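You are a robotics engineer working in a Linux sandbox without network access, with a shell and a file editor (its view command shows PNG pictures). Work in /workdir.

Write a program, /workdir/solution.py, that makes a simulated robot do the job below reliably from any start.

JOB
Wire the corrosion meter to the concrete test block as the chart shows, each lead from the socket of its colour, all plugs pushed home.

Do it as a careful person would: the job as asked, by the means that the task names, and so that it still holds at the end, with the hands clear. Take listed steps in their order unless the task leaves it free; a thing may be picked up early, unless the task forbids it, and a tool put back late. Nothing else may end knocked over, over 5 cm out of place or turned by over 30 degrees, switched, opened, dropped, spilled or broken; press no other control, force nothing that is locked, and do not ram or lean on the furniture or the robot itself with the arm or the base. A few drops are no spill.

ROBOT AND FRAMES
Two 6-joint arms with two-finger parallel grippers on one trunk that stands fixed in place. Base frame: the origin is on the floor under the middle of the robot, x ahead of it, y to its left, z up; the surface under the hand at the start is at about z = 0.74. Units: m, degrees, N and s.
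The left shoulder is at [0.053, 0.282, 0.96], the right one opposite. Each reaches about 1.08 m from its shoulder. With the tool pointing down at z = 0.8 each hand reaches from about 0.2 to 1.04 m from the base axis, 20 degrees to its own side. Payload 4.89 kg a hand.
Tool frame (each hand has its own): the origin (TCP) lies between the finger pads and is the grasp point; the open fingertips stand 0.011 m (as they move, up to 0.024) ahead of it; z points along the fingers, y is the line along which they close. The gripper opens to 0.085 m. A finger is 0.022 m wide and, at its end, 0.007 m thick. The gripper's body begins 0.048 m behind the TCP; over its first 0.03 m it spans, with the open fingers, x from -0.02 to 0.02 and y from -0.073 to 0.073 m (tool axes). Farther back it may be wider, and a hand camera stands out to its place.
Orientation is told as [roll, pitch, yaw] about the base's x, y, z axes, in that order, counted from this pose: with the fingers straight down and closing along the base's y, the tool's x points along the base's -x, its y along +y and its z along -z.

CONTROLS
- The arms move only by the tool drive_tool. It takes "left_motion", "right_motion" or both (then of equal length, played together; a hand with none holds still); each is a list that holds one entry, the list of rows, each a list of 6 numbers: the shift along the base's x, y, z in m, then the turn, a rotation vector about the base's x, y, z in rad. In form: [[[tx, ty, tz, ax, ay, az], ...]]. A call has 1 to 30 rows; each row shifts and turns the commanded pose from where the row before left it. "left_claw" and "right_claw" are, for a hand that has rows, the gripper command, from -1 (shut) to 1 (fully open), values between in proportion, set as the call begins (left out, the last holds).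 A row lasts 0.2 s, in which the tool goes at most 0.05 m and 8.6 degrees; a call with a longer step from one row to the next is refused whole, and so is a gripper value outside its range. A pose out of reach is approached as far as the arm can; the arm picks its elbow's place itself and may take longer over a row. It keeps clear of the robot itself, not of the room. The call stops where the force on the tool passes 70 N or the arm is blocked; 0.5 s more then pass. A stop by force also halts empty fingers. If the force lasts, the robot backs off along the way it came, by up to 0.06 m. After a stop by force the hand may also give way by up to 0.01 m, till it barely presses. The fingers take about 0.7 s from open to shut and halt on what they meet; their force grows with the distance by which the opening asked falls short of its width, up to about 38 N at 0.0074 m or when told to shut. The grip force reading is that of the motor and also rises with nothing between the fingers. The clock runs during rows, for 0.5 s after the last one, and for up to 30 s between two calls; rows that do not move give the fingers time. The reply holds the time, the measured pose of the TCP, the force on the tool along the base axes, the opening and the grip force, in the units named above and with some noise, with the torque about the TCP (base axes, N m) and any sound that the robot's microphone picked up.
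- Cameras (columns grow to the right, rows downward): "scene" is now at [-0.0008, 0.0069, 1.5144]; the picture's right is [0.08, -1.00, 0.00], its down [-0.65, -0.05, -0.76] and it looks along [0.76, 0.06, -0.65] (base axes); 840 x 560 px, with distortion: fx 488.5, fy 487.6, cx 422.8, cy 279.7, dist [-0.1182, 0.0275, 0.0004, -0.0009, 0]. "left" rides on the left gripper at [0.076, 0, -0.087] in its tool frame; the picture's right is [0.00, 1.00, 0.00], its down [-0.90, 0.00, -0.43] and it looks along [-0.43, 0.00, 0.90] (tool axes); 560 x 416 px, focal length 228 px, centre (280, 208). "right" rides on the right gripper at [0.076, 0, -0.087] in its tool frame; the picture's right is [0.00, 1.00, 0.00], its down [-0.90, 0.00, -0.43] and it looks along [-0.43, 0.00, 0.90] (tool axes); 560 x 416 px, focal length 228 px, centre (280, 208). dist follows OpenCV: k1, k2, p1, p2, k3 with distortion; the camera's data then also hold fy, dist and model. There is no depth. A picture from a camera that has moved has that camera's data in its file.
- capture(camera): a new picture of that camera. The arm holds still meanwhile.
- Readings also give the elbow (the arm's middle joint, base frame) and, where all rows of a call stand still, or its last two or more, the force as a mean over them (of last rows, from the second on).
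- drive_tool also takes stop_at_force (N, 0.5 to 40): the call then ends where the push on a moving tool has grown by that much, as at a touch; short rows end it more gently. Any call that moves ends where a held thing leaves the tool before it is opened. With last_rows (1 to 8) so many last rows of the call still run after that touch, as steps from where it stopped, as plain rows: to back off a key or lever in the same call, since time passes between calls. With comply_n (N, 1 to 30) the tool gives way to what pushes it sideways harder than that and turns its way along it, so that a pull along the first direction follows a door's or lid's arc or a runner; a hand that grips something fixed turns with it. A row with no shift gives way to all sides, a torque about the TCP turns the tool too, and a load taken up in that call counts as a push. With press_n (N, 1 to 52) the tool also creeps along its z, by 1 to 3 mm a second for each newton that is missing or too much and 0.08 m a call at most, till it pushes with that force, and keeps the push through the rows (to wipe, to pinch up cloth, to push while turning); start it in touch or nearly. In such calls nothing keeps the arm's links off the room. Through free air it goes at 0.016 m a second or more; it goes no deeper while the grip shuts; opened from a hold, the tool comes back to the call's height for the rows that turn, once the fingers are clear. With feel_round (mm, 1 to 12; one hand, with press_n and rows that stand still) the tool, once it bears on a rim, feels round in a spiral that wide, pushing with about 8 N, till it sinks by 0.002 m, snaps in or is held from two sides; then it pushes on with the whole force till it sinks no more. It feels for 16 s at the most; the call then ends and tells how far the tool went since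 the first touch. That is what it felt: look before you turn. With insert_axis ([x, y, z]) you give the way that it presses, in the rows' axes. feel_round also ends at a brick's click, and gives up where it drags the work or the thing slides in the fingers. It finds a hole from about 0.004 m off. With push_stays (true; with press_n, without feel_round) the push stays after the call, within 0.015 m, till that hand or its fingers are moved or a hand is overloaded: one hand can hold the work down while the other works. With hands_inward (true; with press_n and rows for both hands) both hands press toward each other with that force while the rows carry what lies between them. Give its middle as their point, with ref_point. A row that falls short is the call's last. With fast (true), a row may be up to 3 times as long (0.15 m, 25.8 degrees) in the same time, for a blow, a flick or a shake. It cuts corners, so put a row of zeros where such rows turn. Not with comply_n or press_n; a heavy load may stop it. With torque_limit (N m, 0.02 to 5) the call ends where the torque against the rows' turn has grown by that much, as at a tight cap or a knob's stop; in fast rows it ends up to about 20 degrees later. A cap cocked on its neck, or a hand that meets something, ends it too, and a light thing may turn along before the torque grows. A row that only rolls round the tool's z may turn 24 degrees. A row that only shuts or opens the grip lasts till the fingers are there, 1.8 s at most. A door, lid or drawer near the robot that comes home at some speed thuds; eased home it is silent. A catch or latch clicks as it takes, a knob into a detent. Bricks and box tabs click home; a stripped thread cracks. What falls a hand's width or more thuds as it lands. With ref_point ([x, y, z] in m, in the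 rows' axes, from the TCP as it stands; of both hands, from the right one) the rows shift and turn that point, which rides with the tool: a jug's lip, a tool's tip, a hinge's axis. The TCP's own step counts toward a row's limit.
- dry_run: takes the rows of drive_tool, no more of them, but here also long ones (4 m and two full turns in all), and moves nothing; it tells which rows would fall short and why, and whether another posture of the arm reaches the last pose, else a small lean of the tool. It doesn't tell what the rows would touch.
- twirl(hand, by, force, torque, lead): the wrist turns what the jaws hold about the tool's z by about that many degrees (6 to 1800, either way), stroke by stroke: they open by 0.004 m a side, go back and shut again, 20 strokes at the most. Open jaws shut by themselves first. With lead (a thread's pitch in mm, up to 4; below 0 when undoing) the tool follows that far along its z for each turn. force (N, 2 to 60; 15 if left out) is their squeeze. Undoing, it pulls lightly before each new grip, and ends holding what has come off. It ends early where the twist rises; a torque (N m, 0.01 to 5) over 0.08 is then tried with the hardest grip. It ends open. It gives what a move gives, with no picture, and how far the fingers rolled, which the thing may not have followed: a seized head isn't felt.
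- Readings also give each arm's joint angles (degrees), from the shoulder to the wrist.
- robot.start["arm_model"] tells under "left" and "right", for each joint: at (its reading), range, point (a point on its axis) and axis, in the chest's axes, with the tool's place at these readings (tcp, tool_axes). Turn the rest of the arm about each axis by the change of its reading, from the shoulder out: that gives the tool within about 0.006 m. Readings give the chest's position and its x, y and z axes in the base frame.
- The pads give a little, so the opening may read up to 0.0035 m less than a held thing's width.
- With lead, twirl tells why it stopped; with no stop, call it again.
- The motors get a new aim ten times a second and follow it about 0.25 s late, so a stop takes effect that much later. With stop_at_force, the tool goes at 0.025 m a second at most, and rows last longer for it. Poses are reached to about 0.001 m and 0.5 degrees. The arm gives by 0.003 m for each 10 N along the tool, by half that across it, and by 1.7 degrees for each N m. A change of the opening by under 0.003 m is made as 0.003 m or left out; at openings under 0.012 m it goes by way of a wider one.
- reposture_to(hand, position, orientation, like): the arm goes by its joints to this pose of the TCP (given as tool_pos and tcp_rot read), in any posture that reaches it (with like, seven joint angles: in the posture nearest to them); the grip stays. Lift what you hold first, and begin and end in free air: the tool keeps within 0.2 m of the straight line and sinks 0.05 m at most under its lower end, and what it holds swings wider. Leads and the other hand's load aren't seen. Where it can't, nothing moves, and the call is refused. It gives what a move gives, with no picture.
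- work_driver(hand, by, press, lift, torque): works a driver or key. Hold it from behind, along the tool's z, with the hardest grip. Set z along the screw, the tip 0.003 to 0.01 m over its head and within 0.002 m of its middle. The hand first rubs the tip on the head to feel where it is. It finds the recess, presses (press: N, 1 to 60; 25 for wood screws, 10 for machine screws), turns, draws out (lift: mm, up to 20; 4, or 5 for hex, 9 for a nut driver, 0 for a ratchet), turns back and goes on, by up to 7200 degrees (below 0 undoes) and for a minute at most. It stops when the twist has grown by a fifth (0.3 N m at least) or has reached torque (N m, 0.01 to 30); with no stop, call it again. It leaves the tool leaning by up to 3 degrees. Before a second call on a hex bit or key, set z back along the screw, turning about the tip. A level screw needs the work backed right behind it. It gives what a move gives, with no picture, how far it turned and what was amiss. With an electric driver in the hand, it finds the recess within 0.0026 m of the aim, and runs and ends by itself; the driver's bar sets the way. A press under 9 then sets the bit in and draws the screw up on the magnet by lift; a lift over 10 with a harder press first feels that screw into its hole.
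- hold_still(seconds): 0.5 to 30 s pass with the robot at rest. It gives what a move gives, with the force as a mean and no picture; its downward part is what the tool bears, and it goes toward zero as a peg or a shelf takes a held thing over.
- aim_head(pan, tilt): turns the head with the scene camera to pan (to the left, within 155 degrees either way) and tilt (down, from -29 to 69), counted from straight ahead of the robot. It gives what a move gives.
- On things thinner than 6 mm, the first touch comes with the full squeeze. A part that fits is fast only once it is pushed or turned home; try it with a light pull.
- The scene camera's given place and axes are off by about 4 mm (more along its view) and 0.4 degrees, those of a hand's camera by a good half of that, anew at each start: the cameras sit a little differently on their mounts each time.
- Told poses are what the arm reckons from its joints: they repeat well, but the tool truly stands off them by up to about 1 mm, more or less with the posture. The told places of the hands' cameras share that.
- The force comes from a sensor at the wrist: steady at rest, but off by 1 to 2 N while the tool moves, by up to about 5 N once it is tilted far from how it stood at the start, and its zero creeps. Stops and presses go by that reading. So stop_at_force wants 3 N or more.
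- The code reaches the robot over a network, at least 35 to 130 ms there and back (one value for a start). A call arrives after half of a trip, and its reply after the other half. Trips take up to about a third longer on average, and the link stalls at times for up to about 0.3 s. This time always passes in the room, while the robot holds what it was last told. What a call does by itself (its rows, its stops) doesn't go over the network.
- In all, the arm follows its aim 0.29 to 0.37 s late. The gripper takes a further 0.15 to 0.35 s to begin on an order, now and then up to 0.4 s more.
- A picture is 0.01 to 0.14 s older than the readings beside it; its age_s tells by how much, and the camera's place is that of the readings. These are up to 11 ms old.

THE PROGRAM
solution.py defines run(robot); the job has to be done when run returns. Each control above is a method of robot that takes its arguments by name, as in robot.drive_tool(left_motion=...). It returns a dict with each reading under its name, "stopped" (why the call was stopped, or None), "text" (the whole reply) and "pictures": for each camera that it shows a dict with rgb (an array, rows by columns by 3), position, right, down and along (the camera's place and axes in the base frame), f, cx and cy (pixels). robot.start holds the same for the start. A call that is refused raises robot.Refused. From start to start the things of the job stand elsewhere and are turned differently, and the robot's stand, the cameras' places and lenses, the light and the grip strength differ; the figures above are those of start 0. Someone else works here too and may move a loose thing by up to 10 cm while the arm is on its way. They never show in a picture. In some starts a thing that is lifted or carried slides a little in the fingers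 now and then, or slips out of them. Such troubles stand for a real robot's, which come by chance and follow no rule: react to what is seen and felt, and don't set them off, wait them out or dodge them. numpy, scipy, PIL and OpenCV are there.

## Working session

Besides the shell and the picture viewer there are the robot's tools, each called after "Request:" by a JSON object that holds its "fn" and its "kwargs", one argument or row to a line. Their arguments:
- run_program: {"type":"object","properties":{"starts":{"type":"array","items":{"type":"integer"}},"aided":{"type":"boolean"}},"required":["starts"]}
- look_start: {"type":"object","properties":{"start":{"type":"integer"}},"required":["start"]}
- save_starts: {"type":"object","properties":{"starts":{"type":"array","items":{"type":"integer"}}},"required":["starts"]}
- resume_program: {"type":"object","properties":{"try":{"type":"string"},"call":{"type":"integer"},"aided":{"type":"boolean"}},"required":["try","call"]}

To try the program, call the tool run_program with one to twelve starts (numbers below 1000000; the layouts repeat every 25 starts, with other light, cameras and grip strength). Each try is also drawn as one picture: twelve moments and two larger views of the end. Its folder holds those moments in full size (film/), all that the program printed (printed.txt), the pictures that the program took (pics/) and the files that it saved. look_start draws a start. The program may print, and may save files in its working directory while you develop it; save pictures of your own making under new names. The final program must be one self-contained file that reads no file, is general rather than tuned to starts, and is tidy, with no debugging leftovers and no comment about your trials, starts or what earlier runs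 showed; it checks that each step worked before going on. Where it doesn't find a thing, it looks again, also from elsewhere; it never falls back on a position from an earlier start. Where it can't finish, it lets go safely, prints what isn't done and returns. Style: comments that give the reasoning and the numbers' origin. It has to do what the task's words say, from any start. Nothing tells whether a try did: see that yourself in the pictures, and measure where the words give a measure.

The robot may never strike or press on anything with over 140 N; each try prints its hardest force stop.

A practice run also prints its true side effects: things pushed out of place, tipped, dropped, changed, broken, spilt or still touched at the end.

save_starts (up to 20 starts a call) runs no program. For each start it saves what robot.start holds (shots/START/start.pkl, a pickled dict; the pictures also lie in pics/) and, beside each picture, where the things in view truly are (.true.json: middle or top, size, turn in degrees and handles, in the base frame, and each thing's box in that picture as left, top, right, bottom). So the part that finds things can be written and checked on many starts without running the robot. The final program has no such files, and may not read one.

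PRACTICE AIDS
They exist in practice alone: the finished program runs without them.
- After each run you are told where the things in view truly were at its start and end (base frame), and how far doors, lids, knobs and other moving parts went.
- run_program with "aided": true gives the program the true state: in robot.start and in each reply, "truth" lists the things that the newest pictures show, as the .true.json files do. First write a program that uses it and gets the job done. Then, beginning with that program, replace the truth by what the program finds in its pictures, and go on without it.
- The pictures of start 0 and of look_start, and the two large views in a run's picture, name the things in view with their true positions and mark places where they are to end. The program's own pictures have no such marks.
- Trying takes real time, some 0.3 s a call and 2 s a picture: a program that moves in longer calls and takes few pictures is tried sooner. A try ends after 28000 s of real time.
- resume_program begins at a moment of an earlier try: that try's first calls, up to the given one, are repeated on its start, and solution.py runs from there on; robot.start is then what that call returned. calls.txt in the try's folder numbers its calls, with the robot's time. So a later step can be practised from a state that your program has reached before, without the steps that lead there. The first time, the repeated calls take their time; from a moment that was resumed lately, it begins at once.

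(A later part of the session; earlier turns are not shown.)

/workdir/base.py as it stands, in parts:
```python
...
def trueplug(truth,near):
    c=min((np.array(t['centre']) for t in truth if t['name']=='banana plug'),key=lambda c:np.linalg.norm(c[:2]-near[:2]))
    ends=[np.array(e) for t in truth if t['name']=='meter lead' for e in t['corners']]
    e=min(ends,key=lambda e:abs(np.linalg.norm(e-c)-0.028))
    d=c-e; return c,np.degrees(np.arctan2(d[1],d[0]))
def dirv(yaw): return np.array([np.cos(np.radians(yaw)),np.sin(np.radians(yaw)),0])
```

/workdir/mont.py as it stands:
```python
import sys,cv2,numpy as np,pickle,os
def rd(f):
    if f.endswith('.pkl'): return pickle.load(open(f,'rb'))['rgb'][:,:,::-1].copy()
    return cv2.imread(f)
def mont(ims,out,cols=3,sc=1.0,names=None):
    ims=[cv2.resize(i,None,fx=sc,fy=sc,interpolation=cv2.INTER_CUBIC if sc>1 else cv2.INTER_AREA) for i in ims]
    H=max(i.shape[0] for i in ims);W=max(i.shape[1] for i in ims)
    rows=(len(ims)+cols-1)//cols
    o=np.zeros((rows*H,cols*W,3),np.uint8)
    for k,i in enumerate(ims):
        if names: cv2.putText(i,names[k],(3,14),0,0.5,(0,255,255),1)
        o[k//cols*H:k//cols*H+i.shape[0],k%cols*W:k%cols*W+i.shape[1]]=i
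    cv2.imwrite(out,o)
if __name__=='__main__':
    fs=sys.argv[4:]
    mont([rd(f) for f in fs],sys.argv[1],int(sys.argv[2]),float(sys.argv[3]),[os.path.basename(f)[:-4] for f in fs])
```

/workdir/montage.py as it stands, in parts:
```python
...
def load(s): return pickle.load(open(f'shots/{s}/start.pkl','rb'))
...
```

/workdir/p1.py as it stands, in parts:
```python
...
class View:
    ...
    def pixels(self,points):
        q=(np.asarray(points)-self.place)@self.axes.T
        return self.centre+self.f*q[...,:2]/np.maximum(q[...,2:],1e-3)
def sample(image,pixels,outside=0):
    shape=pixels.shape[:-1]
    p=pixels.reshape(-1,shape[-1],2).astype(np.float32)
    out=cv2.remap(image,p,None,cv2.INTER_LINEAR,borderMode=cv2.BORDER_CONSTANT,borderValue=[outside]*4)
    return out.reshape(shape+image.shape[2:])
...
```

View /workdir/v/a.png

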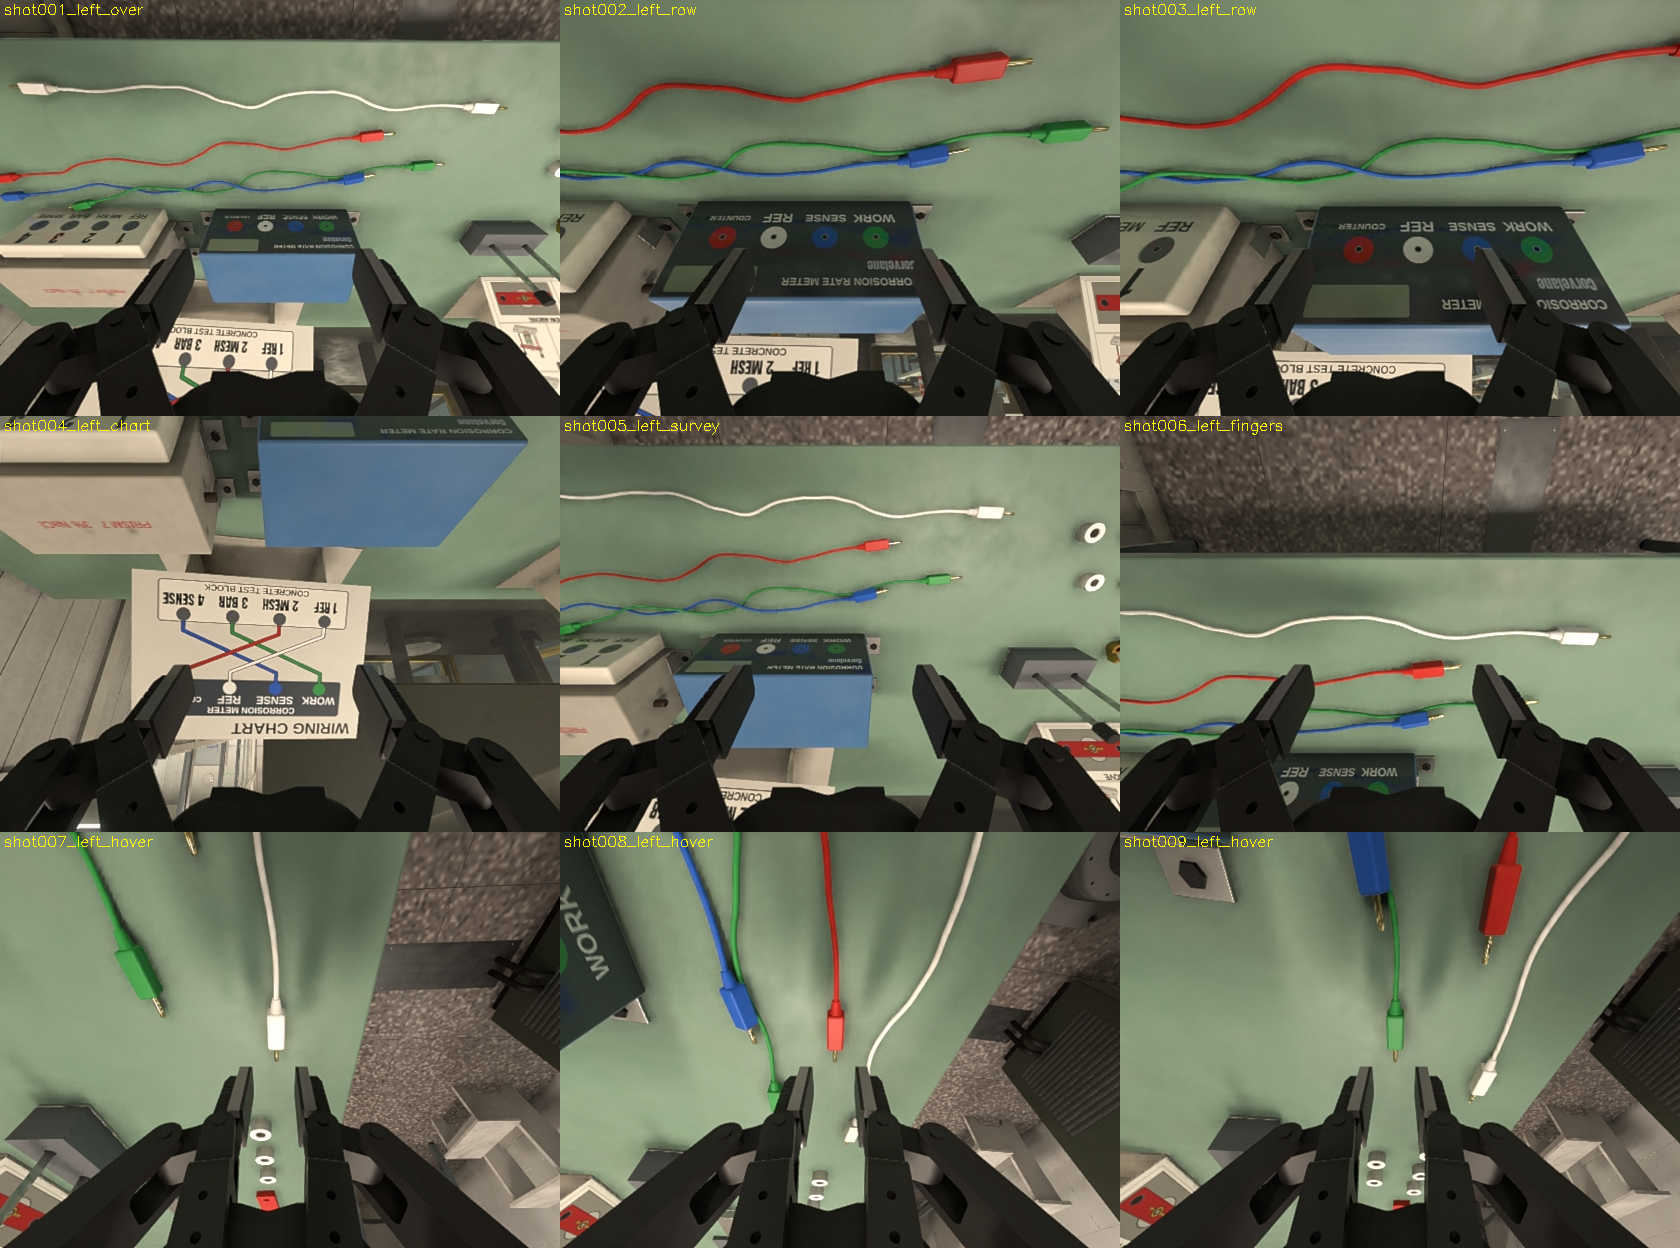

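```bash
cd /workdir && python3 mont.py v/a.png 3 1 runs/006_start11/shot01[0-9]*.pkl runs/006_start11/shot02[0-1]*.pkl && cat runs/006_start11/printed.txt | cut -c1-220 | head -80; tail -60 runs/006_start11/solution.py
```

```text
[ 0.801 -0.223  0.746] -85.76360520094116
pre t 3.6 [0.7692, -0.2208, 0.7944] [0.0, -29.9, 4.2] F [-0.4, 1.3, 1.1] T [-0.15, 0.06, -0.08] w 0.0445 0.0
at t 5.6 [0.7847, -0.22, 0.768] [0.0, -30.0, 4.2] F [0.3, 1.4, 1.0] T [-0.16, 0.16, -0.07] w 0.0445 0.1
shut t 7.2 [0.7846, -0.2198, 0.7685] [0.0, -30.0, 4.2] F [0.0, 0.6, 1.3] T [-0.04, 0.1, -0.01] w 0.0319 34.0
up t 8.3 [0.7847, -0.2197, 0.7831] [0.0, -30.0, 4.2] F [0.9, 1.3, 0.3] T [-0.14, 0.19, -0.09] w 0.0319 34.1
back t 9.8 [0.7043, -0.2202, 0.7839] [0.0, -30.0, 4.2] F [1.0, 0.6, 0.3] T [-0.02, 0.19, -0.02] w 0.0319 33.8
down t 11.2 [0.7047, -0.2199, 0.7697] [0.0, -30.0, 4.2] F [0.4, 0.8, 1.1] T [-0.08, 0.19, -0.02] w 0.0319 33.8
now [ 0.719 -0.224  0.746] -98.13010235415598
[0.809 0.156 0.747] 71.56505117707796
pre t 19.1 [0.7781, 0.1621, 0.7947] [-0.2, -30.0, -18.4] F [-1.3, -1.4, 0.1] T [0.18, -0.13, 0.15] w 0.0445 0.1
at t 21.1 [0.7923, 0.1573, 0.7688] [-0.1, -30.0, -18.4] F [-0.6, -1.3, 0.6] T [0.18, 0.0, 0.14] w 0.0445 0.1
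shut t 22.7 [0.7923, 0.1573, 0.7688] [-0.2, -30.0, -18.4] F [-0.7, -1.1, 0.9] T [0.16, 0.01, 0.13] w 0.0319 33.6
up t 23.8 [0.7923, 0.1572, 0.7834] [-0.2, -29.9, -18.4] F [-0.7, -1.4, -0.5] T [0.18, -0.05, 0.13] w 0.0319 32.8
back t 25.1 [0.7425, 0.1576, 0.784] [-0.1, -30.0, -18.4] F [-0.2, -1.5, -0.2] T [0.23, 0.0, 0.14] w 0.0319 34.0
down t 26.5 [0.742, 0.1574, 0.7697] [-0.1, -30.0, -18.4] F [-0.7, -0.9, 0.1] T [0.14, -0.05, 0.12] w 0.0319 33.6
now [0.755 0.157 0.746] 81.86989764584402
[0.727 0.208 0.746] 70.90650799951436
at t 35.9 [0.7228, 0.1976, 0.7704] [-0.1, -13.1, 70.8] F [1.4, -0.4, 1.1] T [0.02, 0.18, 0.05] w 0.0241 0.0
shut t 37.2 [0.7227, 0.1976, 0.7704] [-0.1, -13.1, 70.8] F [1.3, -0.4, 1.6] T [0.02, 0.18, 0.05] w 0.0129 33.7
tip in tool [-0.03474551 -0.0005279   0.0326251 ]
(array([0.771, 0.16 , 0.79 ]), np.float64(0.0))
OFF (0.002, 0) (array([0.786, 0.162, 0.79 ]), np.float64(0.0))
STOP drive_tool stopped in row 11 (left hand): the force on the tool changed by as much as was asked; the commanded pose now lies on the row's line, as far along as the tool got
probe t 46.8 [0.7797, 0.1619, 0.8135] [-0.1, -12.9, -0.2] F [-0.7, -2.1, 0.5] T [0.1, 0.04, 0.0] w 0.0129 33.7
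(array([0.791, 0.161, 0.79 ]), np.float64(0.0))
out t 47.9 [0.7741, 0.1636, 0.8148] [0.3, -13.2, 0.2] F [0.6, -0.7, 0.1] T [0.12, 0.1, 0.03] w 0.0129 33.8
OFF (-0.003, 0) (array([0.786, 0.158, 0.791]), np.float64(0.0))
STOP drive_tool stopped in row 10 (left hand): the force on the tool changed by as much as was asked; the commanded pose now lies on the row's line, as far along as the tool got
probe t 51.6 [0.7794, 0.1591, 0.8142] [0.4, -13.1, 0.3] F [-1.3, 1.2, 0.8] T [0.15, -0.01, 0.1] w 0.0129 34.1
(array([0.791, 0.158, 0.79 ]), np.float64(0.0))
out t 52.8 [0.7746, 0.157, 0.8141] [-0.3, -13.3, -0.1] F [0.5, -0.5, 0.1] T [0.12, 0.07, 0.03] w 0.0129 33.4
OFF (0, 0.002) (array([0.786, 0.159, 0.792]), np.float64(0.0))
STOP drive_tool stopped in row 11 (left hand): the force on the tool changed by as much as was asked; the commanded pose now lies on the row's line, as far along as the tool got
probe t 56.9 [0.7804, 0.1608, 0.8147] [-0.2, -12.7, 0.1] F [0.1, 0.0, -0.9] T [0.19, 0.15, 0.09] w 0.0129 34.2
(array([0.792, 0.16 , 0.791]), np.float64(0.0))
out t 58.0 [0.7736, 0.1599, 0.8176] [0.0, -13.4, -0.4] F [0.7, -0.8, 0.5] T [0.13, 0.12, 0.02] w 0.0129 33.5
OFF (0, -0.003) (array([0.785, 0.159, 0.788]), np.float64(0.0))
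STOP drive_tool stopped in row 10 (left hand): the force on the tool changed by as much as was asked; the commanded pose now lies on the row's line, as far along as the tool got
probe t 61.8 [0.7794, 0.1607, 0.8128] [0.0, -13.4, -0.4] F [0.0, -0.4, 0.5] T [0.13, 0.03, 0.05] w 0.0129 34.2
(array([0.791, 0.16 , 0.789]), np.float64(0.0))
out t 63.1 [0.7741, 0.1598, 0.8103] [-0.1, -12.8, 0.1] F [0.4, -0.6, -0.2] T [0.13, 0.04, 0.02] w 0.0129 33.1
OFF (0, 0.004) (array([0.786, 0.159, 0.794]), np.float64(0.0))
STOP drive_tool stopped in row 10 (left hand): the force on the tool changed by as much as was asked; the commanded pose now lies on the row's line, as far along as the tool got
probe t 66.7 [0.7786, 0.16, 0.8168] [-0.1, -12.9, 0.1] F [-0.8, -0.7, 0.3] T [0.12, 0.04, 0.01] w 0.0129 34.4
(array([0.79 , 0.159, 0.793]), np.float64(0.0))
STOP drive_tool stopped in row 3 (left hand): it sank and bears again, or is held from two sides; the commanded pose is now the measured one
feel t 73.6 [0.7916, 0.1607, 0.815] [0.0, -10.0, 0.6] F [-2.8, 0.4, -0.6] T [0.05, -0.04, -0.01] w 0.0129 33.7
t: 73.6
left_tool_pos: [0.7916, 0.1607, 0.815]
left_tcp_rot: [0.0, -10.0, 0.6]
left_wrist_force: [-2.8, 0.4, -0.6]
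left_mean force: [-9.53, -0.07, 0.42]
left_torque: [0.05, -0.04, -0.01]
left_width: 0
(array([0.802, 0.16 , 0.791]), np.float64(2.0454084888872277))
push t 74.9 [0.7916, 0.1606, 0.8151] [0.0, -9.9, 0.6] F [-8.5, 1.4, 0.8] T [0.06, 0.0, 0.01] w 0.0129 33.3
push t 76.2 [0.7918, 0.1606, 0.8152] [0.1, -9.6, 0.6] F [-14.4, 2.5, 1.2] T [0.09, 0.06, 0.03] w 0.0129 33.8
push t 77.5 [0.7918, 0.1606, 0.8152] [0.1, -9.5, 0.6] F [-20.5, 2.7, 2.2] T [0.08, -0.01, 0.04] w 0.0129 33.8
push t 78.8 [0.792, 0.1605, 0.8152] [0.2, -9.2, 0.6] F [-27.9, 3.5, 2.8] T [0.21, 0.17, 0.08] w 0.0129 34.3
push t 80.2 [0.7922, 0.1605, 0.8152] [0.2, -8.9, 0.6] F [-32.1, 3.5, 4.1] T [0.19, 0.24, 0.06] w 0.0129 33.9
EXTRA ['heard: snap']
push t 81.5 [0.7982, 0.1608, 0.8145] [0.2, -9.1, 0.5] F [-18.9, 2.9, 1.2] T [0.15, 0.31, 0.0] w 0.0129 33.9
push t 82.8 [0.7983, 0.1608, 0.8145] [0.3, -9.0, 0.4] F [-26.7, 3.7, 4.0] T [0.21, 0.33, -0.03] w 0.0129 33.7
push t 84.1 [0.7984, 0.1608, 0.8146] [0.3, -8.8, 0.4] F [-31.6, 4.4, 4.7] T [0.1, 0.3, -0.04] w 0.0129 33.5
push t 85.4 [0.7988, 0.1606, 0.8149] [0.3, -8.3, 0.4] F [-38.1, 4.8, 6.0] T [0.22, 0.5, -0.01] w 0.0129 33.9
push t 86.7 [0.7994, 0.1605, 0.8142] [0.3, -8.0, 0.4] F [-40.3, 4.5, 4.9] T [0.2, 0.66, -0.01] w 0.0129 33.7
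(array([0.808, 0.16 , 0.79 ]), np.float64(0.0))
        r=s.r.capture(camera=c)
        pic=dict(r['pictures'][c]); pic['read']={k:v for k,v in s.last.items() if k not in('pictures',)}; pic['truth']=r.get('truth')
        pickle.dump(pic,open(f'shot{s.n:03d}_{c}_{tag}.pkl','wb')); s.n+=1
        return pic
    def show(s,h,tag=''):
        l=s.last
        print(tag,'t',l['t'],l[h+'_tool_pos'],l[h+'_tcp_rot'],'F',l[h+'_wrist_force'],'T',l[h+'_torque'],'w',l[h+'_width'],l[h+'_gripper_force'])
def claw(w): return 2*w/0.085-1
def trueplug(truth,near):
    c=min((np.array(t['centre']) for t in truth if t['name']=='banana plug'),key=lambda c:np.linalg.norm(c[:2]-near[:2]))
    ends=[np.array(e) for t in truth if t['name']=='meter lead' for e in t['corners']]
    e=min(ends,key=lambda e:abs(np.linalg.norm(e-c)-0.028))
    d=c-e; return c,np.degrees(np.arctan2(d[1],d[0]))
def dirv(yaw): return np.array([np.cos(np.radians(yaw)),np.sin(np.radians(yaw)),0])
def run(robot):
    b=Bot(robot)
    T=robot.start['truth']
    for h,near in (('right',(0.801,-0.223)),('left',(0.809,0.156))):
        c,yaw=trueplug(T,np.array(near)); print(c,yaw)
        body=c-0.004*dirv(yaw); body[2]=0.7465
        head=yaw-90 if yaw>0 else yaw+90
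        R=rot(head,30)
        g=body-R[:,2]*(0.0225+0.0048)+R[:,0]*0.003
        b.move(h,g-R[:,2]*0.15,R,claw=claw(0.044)); 
        b.move(h,g-R[:,2]*0.03,R,settle=1); b.show(h,'pre'); b.shot(h)
        b.move(h,g,R,step=0.005,stop_at_force=5); b.show(h,'at'); b.shot(h)
        b.rows(h,[Z],claw=-1); b.show(h,'shut'); b.shot(h)
        b.move(h,g+[0,0,0.015],step=0.01); b.show(h,'up')
        b.move(h,g+[-0.05 if h=='left' else -0.08,0,0.015],step=0.02); b.show(h,'back'); b.shot(h)
        b.move(h,b.aim[h][0]-[0,0,0.014],step=0.005,stop_at_force=4); b.show(h,'down')
        b.rows(h,[Z],claw=claw(0.044))
        b.move(h,b.aim[h][0]+[0,0,0.06]); p=b.shot(h)
        c,yaw=trueplug(p['truth'],b.aim[h][0]+[0.02,0,0]); print('now',c,yaw)
        if h=='right': b.move(h,(0.6,-0.35,1.0),rot())
    # socket tolerance with the red plug
    T=p['truth']; c,yaw=trueplug(T,np.array([0.727,0.208])); print(c,yaw)
    R=rot(yaw,13); d=dirv(yaw)
    tip=0.0235
    g=c-0.007*d; g[2]=0.74+0.0045+0.011*np.sin(np.radians(13)); g=g-R[:,2]*tip
    b.move(h,g+[0,0,0.12],R,claw=claw(0.024))
    b.move(h,g+[0,0,0.04],R,settle=1); b.shot(h)
    b.move(h,g,R,step=0.005,stop_at_force=5); b.show(h,'at')
    b.rows(h,[Z],claw=-1); b.show(h,'shut'); b.shot(h)
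    p0,R1=b.pose(h); c[2]=0.7465
    tipT=R1.T@(c+0.03*d-p0); print('tip in tool',tipT)
    b.move(h,g+[0,0,0.15]); b.shot(h)
    R=rot(0,13); S=np.array([0.82,0.160,0.79])
    b.move(h,S-R@tipT+[-0.04,0,0.1],R)
    b.move(h,S-R@tipT+[-0.02,0,0],R,settle=1); p=b.shot(h); print(trueplug(p['truth'],S))
    for off in ((0.002,0),(-0.003,0),(0,0.002),(0,-0.003),(0,0.004)):
        o=np.array([0,off[0],off[1]])
        b.move(h,S-R@tipT+o+[-0.005,0,0],R,settle=1); p=b.shot(h); print('OFF',off,trueplug(p['truth'],S))
        b.move(h,S-R@tipT+o+[0.007,0,0],R,step=0.001,stop_at_force=7); b.show(h,'probe'); p=b.shot(h); print(trueplug(p['truth'],S))
        if off!=(0,0.004): b.move(h,S-R@tipT+o+[-0.005,0,0],R,step=0.004); b.show(h,'out')
    b.rows(h,[Z]*3,press_n=25,feel_round=5,insert_axis=[1,0,0]); b.show(h,'feel'); print(b.last['text'][:200]); p=b.shot(h); print(trueplug(p['truth'],S))
    for i in range(10):
        b.rows(h,[[0.002,0,0,0,0,0],Z,Z]); b.show(h,'push')
        if b.last[h+'_wrist_force'][0]<-50: break
    p=b.shot(h); print(trueplug(p['truth'],S))
    b.rows(h,[Z],claw=claw(0.024)); b.move(h,b.pose(h)[0]+[-0.02,0,0.06]); b.shot(h)
```

View /workdir/v/a.png

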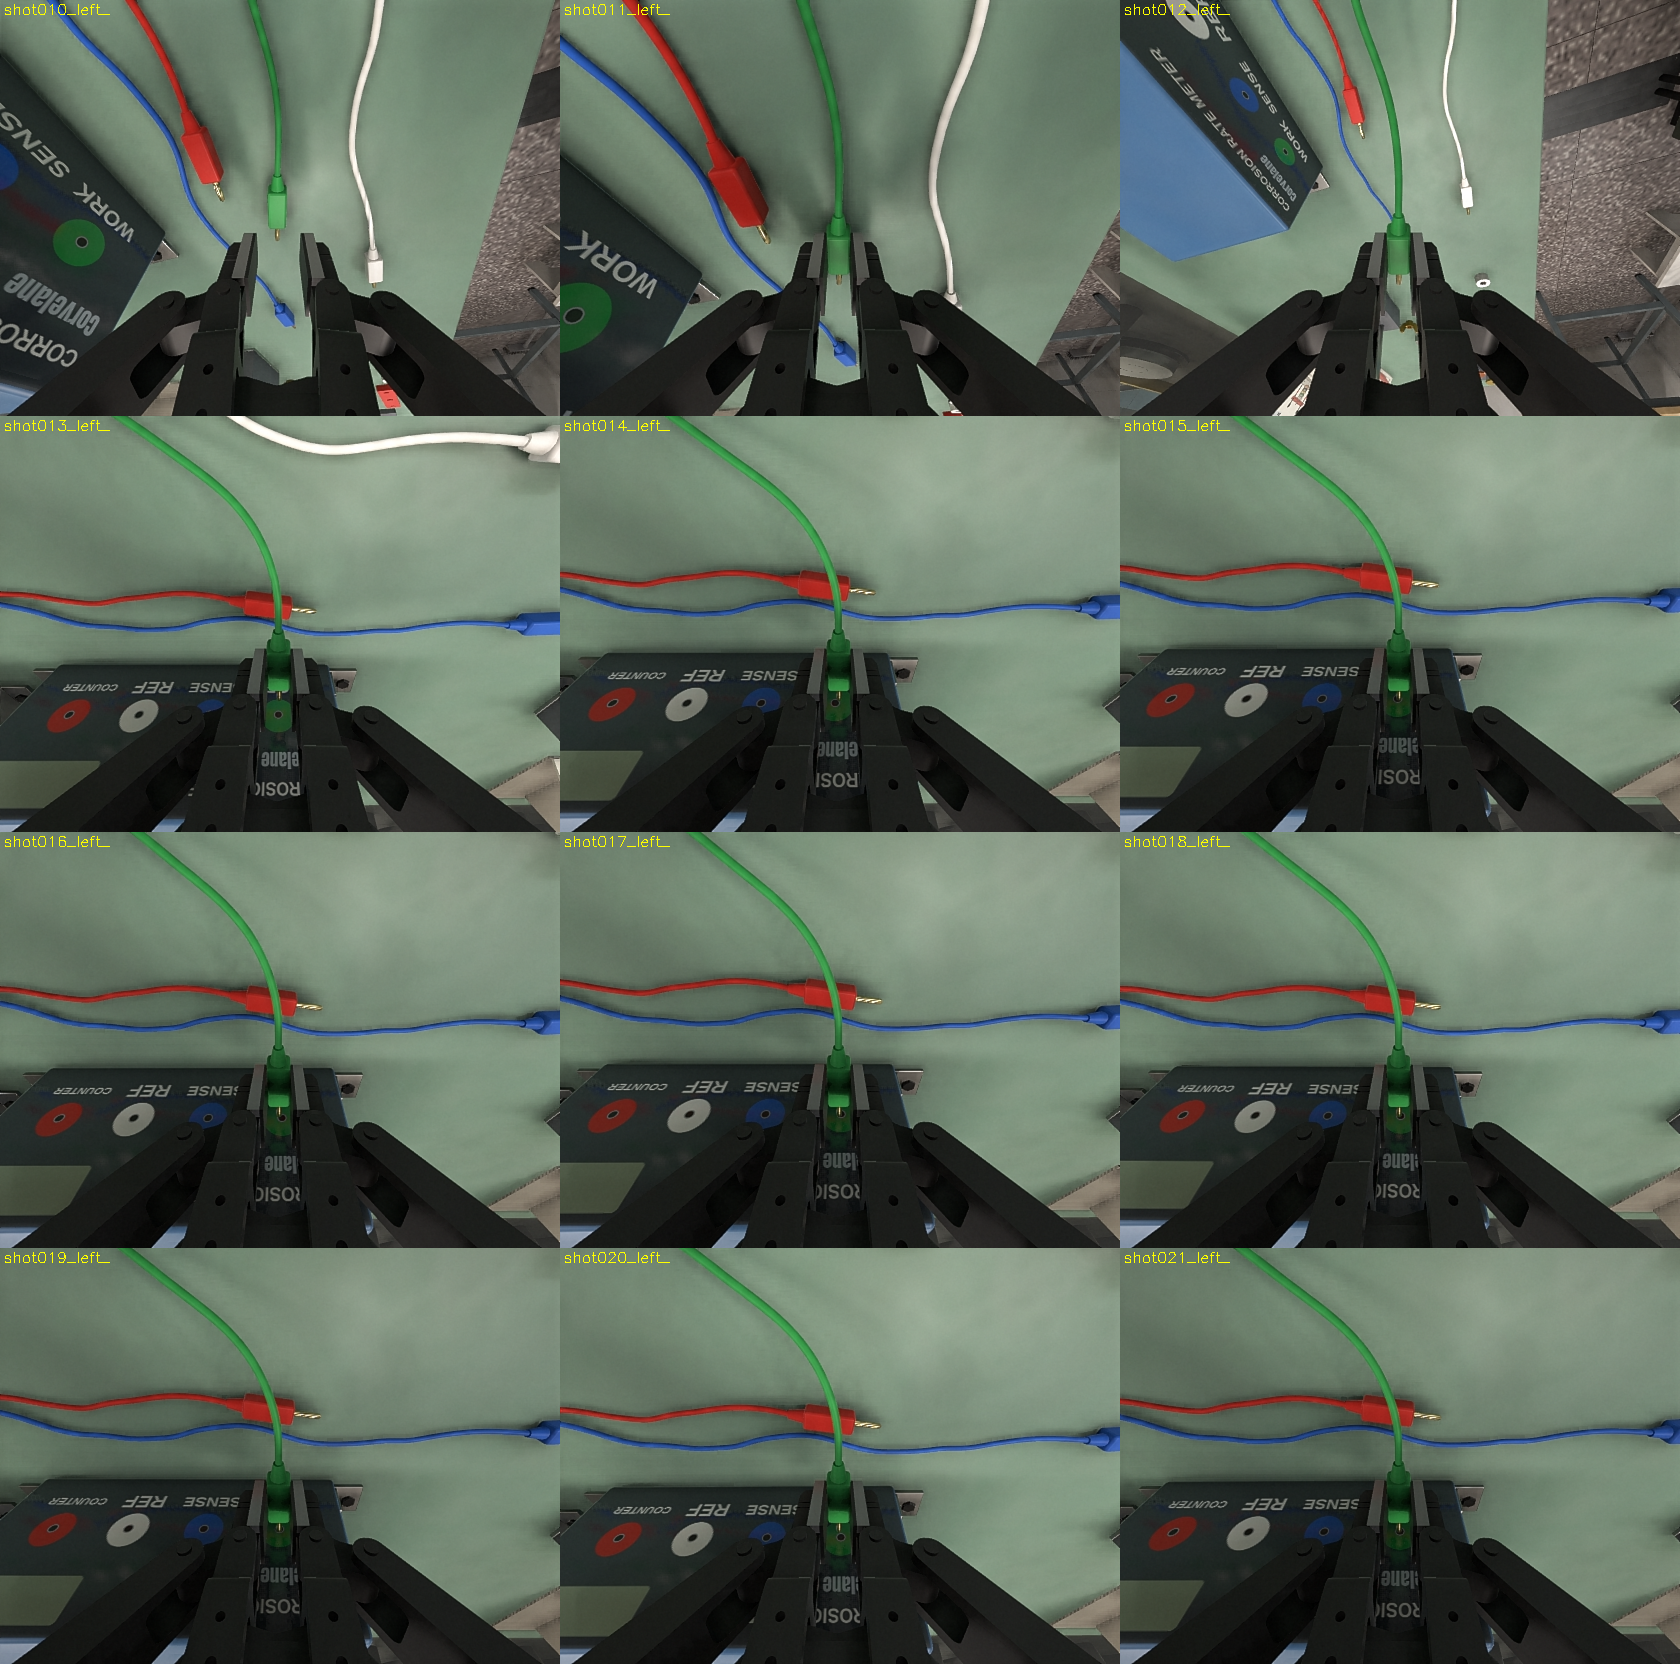

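```bash
cd /workdir && cat > t4.py <<'E'
import pickle,glob,json,numpy as np
from base import trueplug
for s in range(25):
    T=[]
    for f in glob.glob(f'shots/{s}/**/*.true.json',recursive=True):
        j=json.load(open(f)); j=j if isinstance(j,list) else j.get('things',j)
        T+=j
    if s==0: print(sorted(set(t['name'] for t in T))); print([t for t in T if t['name']=='meter lead'][0]); print([t for t in T if t['name']=='banana plug'][0])
    m=[t for t in T if 'meter' in t['name'] and 'lead' not in t['name']]
    c=np.array(m[0].get('centre',m[0].get('top')))
    P=sorted(set(tuple(t['centre']) for t in T if t['name']=='banana plug'),key=lambda p:-p[1])
    if s==0: print(m[0]); o=c-[0.82,0.085,0]
    r=c-o
    out=[]
    for p in P:
        q,yaw=trueplug(T,np.array(p)); out.append('%4d,%4d,%4d'%((q[0]-r[0])*1e3,(q[1]-r[1])*1e3,yaw))
    print(s,'|'.join(out))
E
python3 t4.py
```

```text
['banana plug', 'meter lead']
{'name': 'meter lead', 'centre': [0.687, 0.054, 0.743], 'corners': [[0.659, -0.208, 0.747], [0.659, -0.208, 0.747], [0.715, 0.316, 0.746], [0.715, 0.316, 0.746]], 'top_z': 0.747, 'box': [310, 326, 555, 360]}
{'name': 'banana plug', 'centre': [0.717, 0.343, 0.746], 'size': [0.013, 0.013, 0.06], 'yaw': 36.0, 'tilt': 90, 'foot_top_z': [0.74, 0.753], 'box': [285, 321, 311, 330]}Traceback (most recent call last):
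  File "/workdir/t4.py", line 10, in <module>
    c=np.array(m[0].get('centre',m[0].get('top')))
               ~^^^
IndexError: list index out of range
```

```bash
cd /workdir && cat > t4.py <<'E'
import pickle,glob,json,numpy as np
from base import trueplug
for s in range(25):
    T=[]
    for f in glob.glob(f'shots/{s}/**/*.true.json',recursive=True):
        j=json.load(open(f)); j=j if isinstance(j,list) else j.get('things',j)
        T+=j
    P=sorted(set(tuple(t['centre']) for t in T if t['name']=='banana plug'),key=lambda p:-p[1])
    out=[]
    for p in P:
        q,yaw=trueplug(T,np.array(p)); out.append('%3d,%4d,%4d'%((q[0])*1e3,(q[1])*1e3,yaw))
    print('%2d'%s,'|'.join(out))
E
python3 t4.py; for d in runs/007*; do echo $d $(grep -o 'array([^)]*)' $d/printed.txt | head -2); done; python3 mont.py v/a.png 4 0.75 runs/007*/shot*chart.pkl
```

```text
 0 818, 351,  81|717, 343,  85|702, 256,  87|640, 142,  90|747,-231, -96|657,-235, -94|723,-327, -83|648,-444, -90
 1 693, 349,  98|616, 300,  90|774, 217,  87|675, 178,  90|781,-232, -87|615,-286, -90|753,-368, -92|679,-408, -87
 2 696, 407,  87|780, 359,  96|734, 268,  98|803, 256, 104|675,-179, -92|861,-215, -75|806,-313, -83|842,-325, -85
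 3 812, 337,  85|673, 314,  81|628, 195,  92|781, 182,  85|784,-246, -85|603,-265, -98|662,-388, -85|802,-398, -87
 4 792, 302,  83|685, 296, 100|614, 164,  92|791, 134,  92|738,-266, -79|786,-282, -81|628,-422, -90|823,-451, -85
 5 715, 294,  92|629, 278,  90|701, 189,  90|667, 118, 117|738,-288, -85|634,-308, -90|706,-395, -87|784,-439, -77
 6 771, 233,  92|624, 180,  85|724, 134,  96|662, 123,  96|774,-348, -83|601,-406, -92|810,-444, -79|739,-458, -81
 7 657, 265,  90|805, 263,  87|745, 213,  85|638,  88,  64|657,-316, -92|780,-322, -92|705,-371, -94|604,-482, -96
 8 758, 288,  87|644, 250,  94|651, 154,  85|784, 119,  85|725,-297, -94|667,-330, -87|634,-424, -90|750,-466, -94
 9 634, 215,  85|792, 189,  85|597, 177,  90|669, 158,  90|713,-357, -81|748,-395, -94|598,-409, -90|656,-426, -92
10 758, 216,  96|656, 206,  98|604,  73,  92|794,  52,  68|756,-367, -68|723,-367, -87|619,-513, -87|655,-518,-106
11 770, 362,  94|668, 301,  85|727, 208,  70|809, 156,  71|801,-223, -85|632,-284, -94|679,-372, -90|745,-426, -92
12 713, 390,  85|757, 370,  87|684, 258,  90|776, 193,  87|673,-187, -87|704,-210,-108|684,-320, -90|762,-393, -92
13 716, 419,  85|763, 296,  94|720, 264,  83|651, 220,  98|660,-164, -96|800,-289, -87|690,-319, -92|735,-359, -79
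14 649, 377,  90|746, 353,  85|801, 295,  90|785, 208,  87|664,-209, -87|700,-231, -94|816,-284, -92|811,-370, -85
15 660, 319,  96|763, 300,  87|655, 225,  85|714, 169,  87|636,-264,-106|743,-286, -92|608,-356, -94|686,-416, -92
16 848, 443,  92|663, 416,  92|776, 317,  87|702, 315,  77|860,-143, -87|705,-165, -85|756,-269, -92|665,-270, -92
17 708, 304,  96|768, 222,  85|657, 152,  92|616, 127,  96|778,-272, -87|724,-361, -94|678,-434, -87|715,-441, -85
18 800, 342,  70|646, 301,  94|803, 221,  79|646, 161,  90|702,-213,-123|675,-277, -85|726,-342,-107|666,-412, -90
19 666, 210, 100|708, 197, 100|614,  84,  92|717,  28, 102|764,-361, -73|805,-381, -79|639,-502, -87|764,-549, -83
20 641, 345,  90|799, 321,  87|759, 307,  83|683, 227,  83|676,-237, -71|775,-265, -92|711,-277, -94|635,-355, -96
21 735, 339,  83|778, 299,  90|646, 193,  87|663, 133, 122|672,-243, -96|780,-287, -90|637,-393, -90|788,-433, -81
22 696, 325, 100|773, 225,  87|619, 192,  96|677, 115, 100|796,-231, -55|768,-357, -90|677,-391, -85|772,-463, -81
23 709, 333,  92|768, 259,  83|637, 155,  92|677, 115,  98|762,-242, -85|730,-323, -92|643,-431, -90|766,-462, -81
24 768, 303,  79|612, 262,  90|680, 168,  90|721, 134, 106|689,-274, -98|607,-324, -90|670,-418, -90|772,-435, -85
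runs/007_start13 array([ 0.82 , -0.128, 0.79 ]) array([0.816, 0.182, 0.79 ])
runs/007_start14 array([ 0.864, -0.186, 0.79 ]) array([0.868, 0.134, 0.79 ])
runs/007_start16 array([ 0.864, -0.138, 0.79 ]) array([0.872, 0.184, 0.79 ])
runs/007_start18 array([ 0.82 , -0.236, 0.79 ]) array([0.818, 0.086, 0.79 ])
runs/007_start2 array([ 0.872, -0.19 , 0.79 ]) array([0.87 , 0.132, 0.79 ])
runs/007_start22 array([ 0.822, -0.232, 0.79 ]) array([0.818, 0.086, 0.79 ])
runs/007_start35 array([ 0.814, -0.334, 0.79 ]) array([ 0.822, -0.014, 0.79 ])
runs/007_start37 array([ 0.82, -0.19, 0.79]) array([0.82 , 0.134, 0.79 ])
runs/007_start4 array([ 0.818, -0.234, 0.79 ]) array([0.816, 0.084, 0.79 ])
runs/007_start44 array([ 0.82 , -0.336, 0.79 ]) array([ 0.816, -0.012, 0.79 ])
runs/007_start46 array([ 0.82 , -0.234, 0.79 ]) array([0.816, 0.084, 0.79 ])
runs/007_start8 array([ 0.818, -0.286, 0.79 ]) array([0.82 , 0.034, 0.79 ])
```

View /workdir/v/a.png

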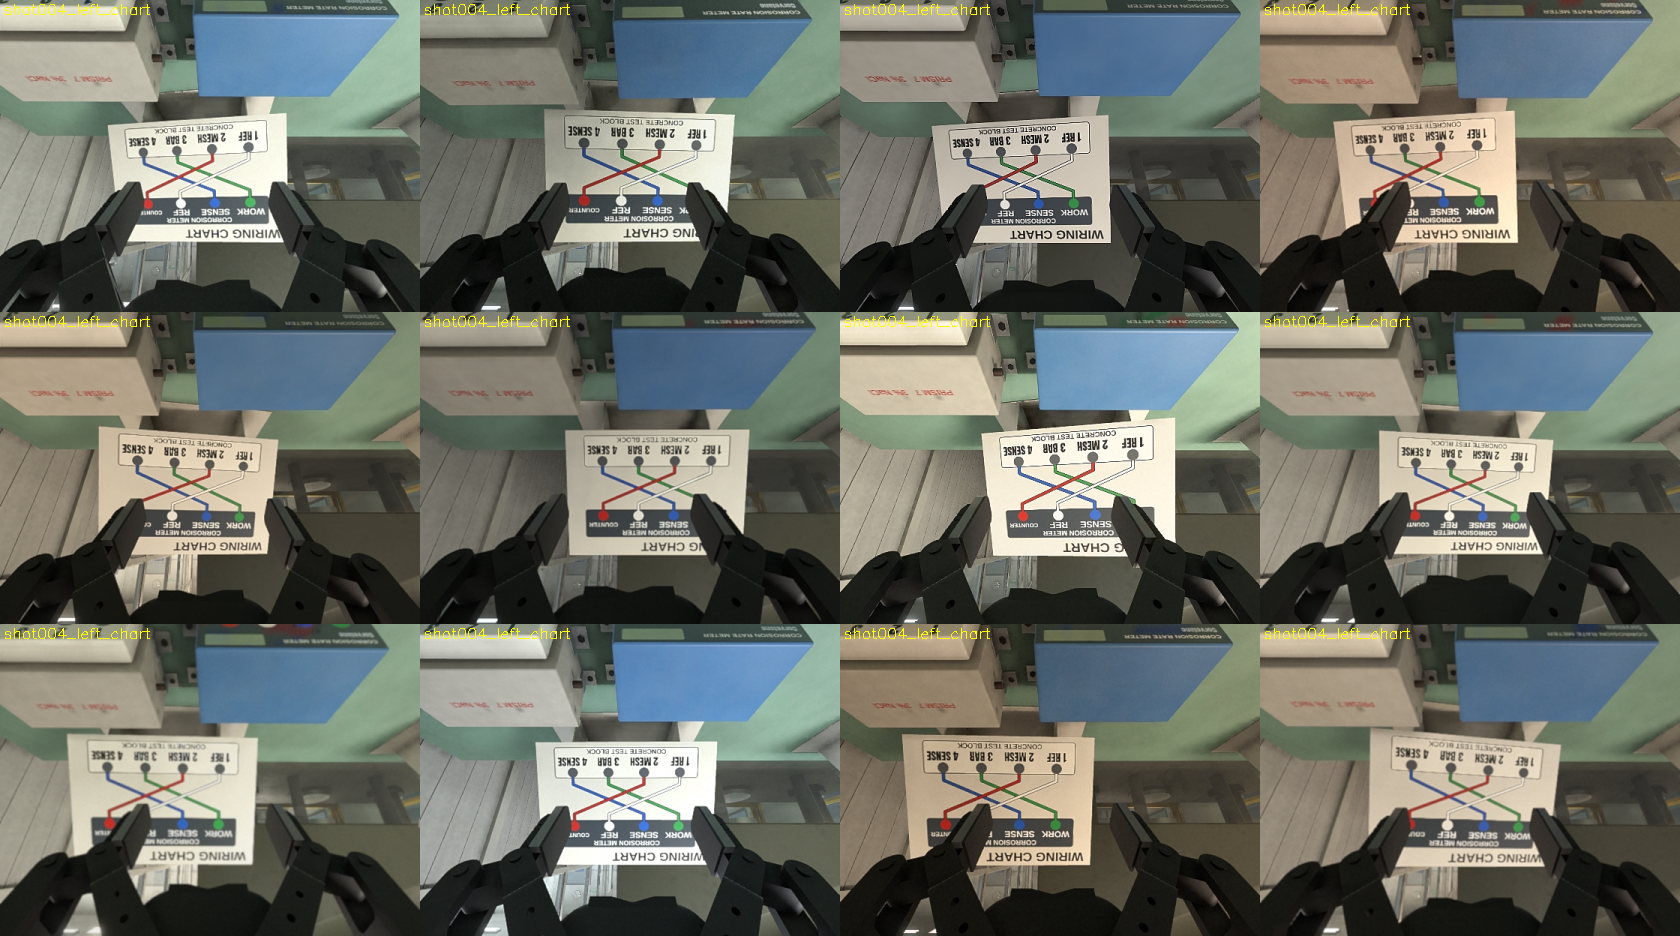

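```bash
cd /workdir && cat > t5.py <<'E'
from p1 import *
import glob,pickle
from mont import mont
ims=[]
def bench_colour(log):
    small=cv2.resize(log,None,fx=.25,fy=.25,interpolation=cv2.INTER_AREA)
    m=cv2.medianBlur(np.clip(small*45,0,255).astype(np.uint8),11).astype(np.float32)/45
    return cv2.resize(cv2.GaussianBlur(m,(0,0),1),log.shape[1::-1])
for d in sorted(glob.glob('runs/007*')):
    p=pickle.load(open(glob.glob(d+'/shot*left_survey.pkl')[0],'rb')); v=View(p)
    c=np.array(p['read']['left_tool_pos'])+[0.094,-0.08,0]
    x,y=np.meshgrid(c[0]-np.arange(0,0.25,0.001),c[1]+0.33-np.arange(0,0.42,0.001),indexing='ij')
    g=np.stack([x,y,0*x+0.7465],-1)
    top=sample(v.rgb,v.pixels(g))
    ims.append(top[:,:,::-1].astype(np.uint8))
mont(ims,'v/a.png',4,1)
E
python3 t5.py
```

```text
(no output)
```

View /workdir/v/a.png

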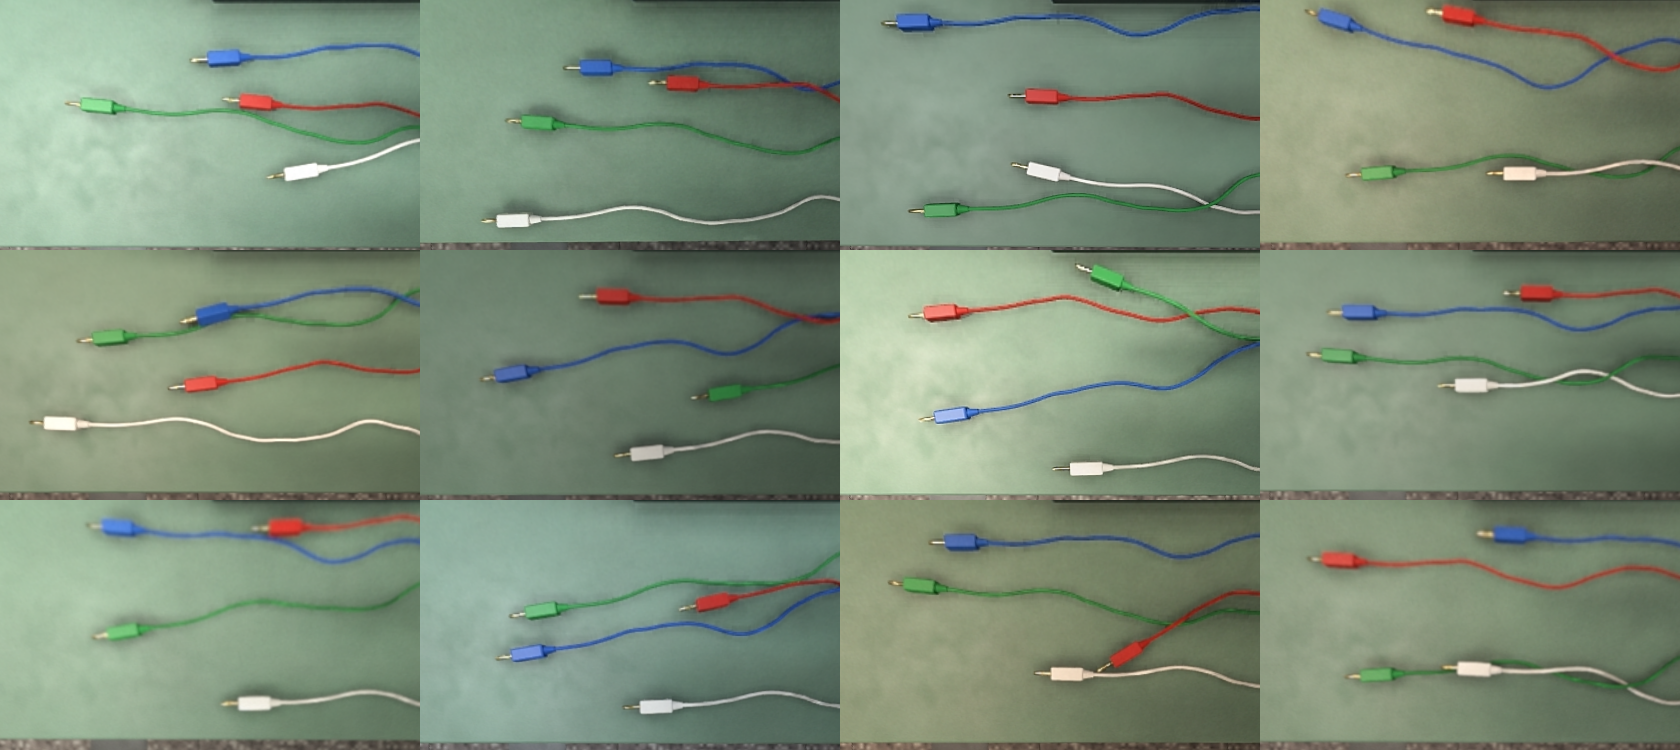

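```bash
cd /workdir && cat > t5.py <<'E'
from p1 import *
import glob,pickle
from base import trueplug,dirv
np.set_printoptions(precision=2,suppress=True,linewidth=160)
def tone(log,valid):
    w=valid.astype(np.float32)[...,None]
    blur=lambda a: cv2.resize(cv2.GaussianBlur(cv2.resize(a,None,fx=.25,fy=.25,interpolation=cv2.INTER_AREA),(0,0),4),log.shape[1::-1])
    for spread in (0.4,0.2,0.1,0.1):
        t=blur(log*w)/(blur(w)[...,None]+1e-6)
        d=log-t
        w=(valid/(1+(np.linalg.norm(d-0.7*d.mean(2,keepdims=True),axis=2)/spread)**4)).astype(np.float32)[...,None]
    return t
S={c:[] for c in 'rgbw'}; PIN=[];CORD={c:[] for c in 'rgbw'};BG=[]
for d in sorted(glob.glob('runs/007*')):
  for h,s in(('left',1),('right',-1)):
    f=glob.glob(d+f'/shot*{h}_survey.pkl')[0]
    c=np.array(pickle.load(open(f,'rb'))['read'][h+'_tool_pos'])+[0.094,-0.08*s,0]
    for f in [f]+glob.glob(d+f'/shot*{h}_hover.pkl'):
        p=pickle.load(open(f,'rb')); v=View(p)
        x,y=np.meshgrid(c[0]-np.arange(0.004,0.244,0.001),c[1]+0.36-np.arange(0,0.72,0.001),indexing='ij')
        g=np.stack([x,y,0*x+0.7465],-1); px=v.pixels(g)
        valid=(px[...,0]>1)&(px[...,0]<558)&(px[...,1]>1)&(px[...,1]<230)
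        top=sample(v.log,px); D=top-tone(top,valid)
        F=np.stack([D[...,0]-D[...,1],D[...,2]-D[...,1],D.mean(2)],-1)
        BG.append(np.percentile(F[valid],[10,90],axis=0))
        for t in p['truth']:
            if t['name']!='banana plug': continue
            q,yaw=trueplug(p['truth'],np.array(t['centre']))
            def at(a):
                r=q+a*dirv(yaw); i,j=int((x[0,0]-r[0])*1e3),int((y[0,0]-r[1])*1e3)
                if 3<i<236 and 3<j<715 and valid[i,j]: return F[i-1:i+2,j-1:j+2].mean((0,1))
            b=at(-0.004)
            if b is None: continue
            k='r' if b[0]>0.6 else 'b' if b[1]>0.3 else 'w' if b[0]>0 else 'g'
            S[k].append(b)
            if at(0.024) is not None: PIN.append(at(0.024))
for k in S: print(k,len(S[k]),np.percentile(S[k],[0,3,25,50,75,100],axis=0).T,sep='\n')
print(np.percentile(PIN,[0,5,25,50,75,95,100],axis=0).T)
print(np.percentile(BG,[0,50,100],axis=0))
E
python3 t5.py
```

```text
r
46
[[ 0.64  0.71  1.07  1.25  1.4   1.52]
 [-0.1  -0.07 -0.01  0.02  0.04  0.07]
 [-0.92 -0.71 -0.39 -0.31 -0.21  0.02]]
g
56
[[-0.75 -0.74 -0.69 -0.55 -0.37 -0.26]
 [-0.53 -0.52 -0.49 -0.42 -0.31 -0.22]
 [-0.95 -0.5  -0.23 -0.16 -0.07  0.04]]
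b
45
[[-0.48 -0.47 -0.41 -0.33 -0.24 -0.04]
 [ 0.37  0.42  0.62  0.71  0.75  0.79]
 [-0.72 -0.52 -0.13 -0.08 -0.03  0.07]]
w
56
[[ 0.03  0.05  0.13  0.16  0.18  0.2 ]
 [ 0.03  0.07  0.1   0.11  0.12  0.16]
 [-0.04  0.22  0.57  0.63  0.7   0.81]]
[[-0.39  0.    0.05  0.1   0.15  0.2   0.24]
 [-0.19 -0.17 -0.12 -0.07 -0.02  0.01  0.72]
 [-0.54 -0.32 -0.15 -0.1  -0.03  0.15  0.4 ]]
[[[-0.03 -0.01 -0.31]
  [ 0.01  0.01  0.03]]

 [[-0.01 -0.01 -0.17]
  [ 0.02  0.01  0.04]]

 [[-0.01 -0.01 -0.05]
  [ 0.14  0.05  0.06]]]
```

```bash
cd /workdir && cat > t6.py <<'E'
import pickle,glob,cv2,numpy as np
from mont import mont
fs=['runs/006_start11/shot010_left_.pkl','runs/006_start11/shot012_left_.pkl','runs/006_start11/shot013_left_.pkl']+sorted(glob.glob('runs/005_start0/shot00[237]_left*'))+sorted(glob.glob('runs/007_start2/shot00[78]*'))
ims=[pickle.load(open(f,'rb'))['rgb'][160:310,245:315,::-1].copy() for f in fs]
mont(ims,'v/a.png',8,3.4)
E
python3 t6.py
```

```text
(no output)
```

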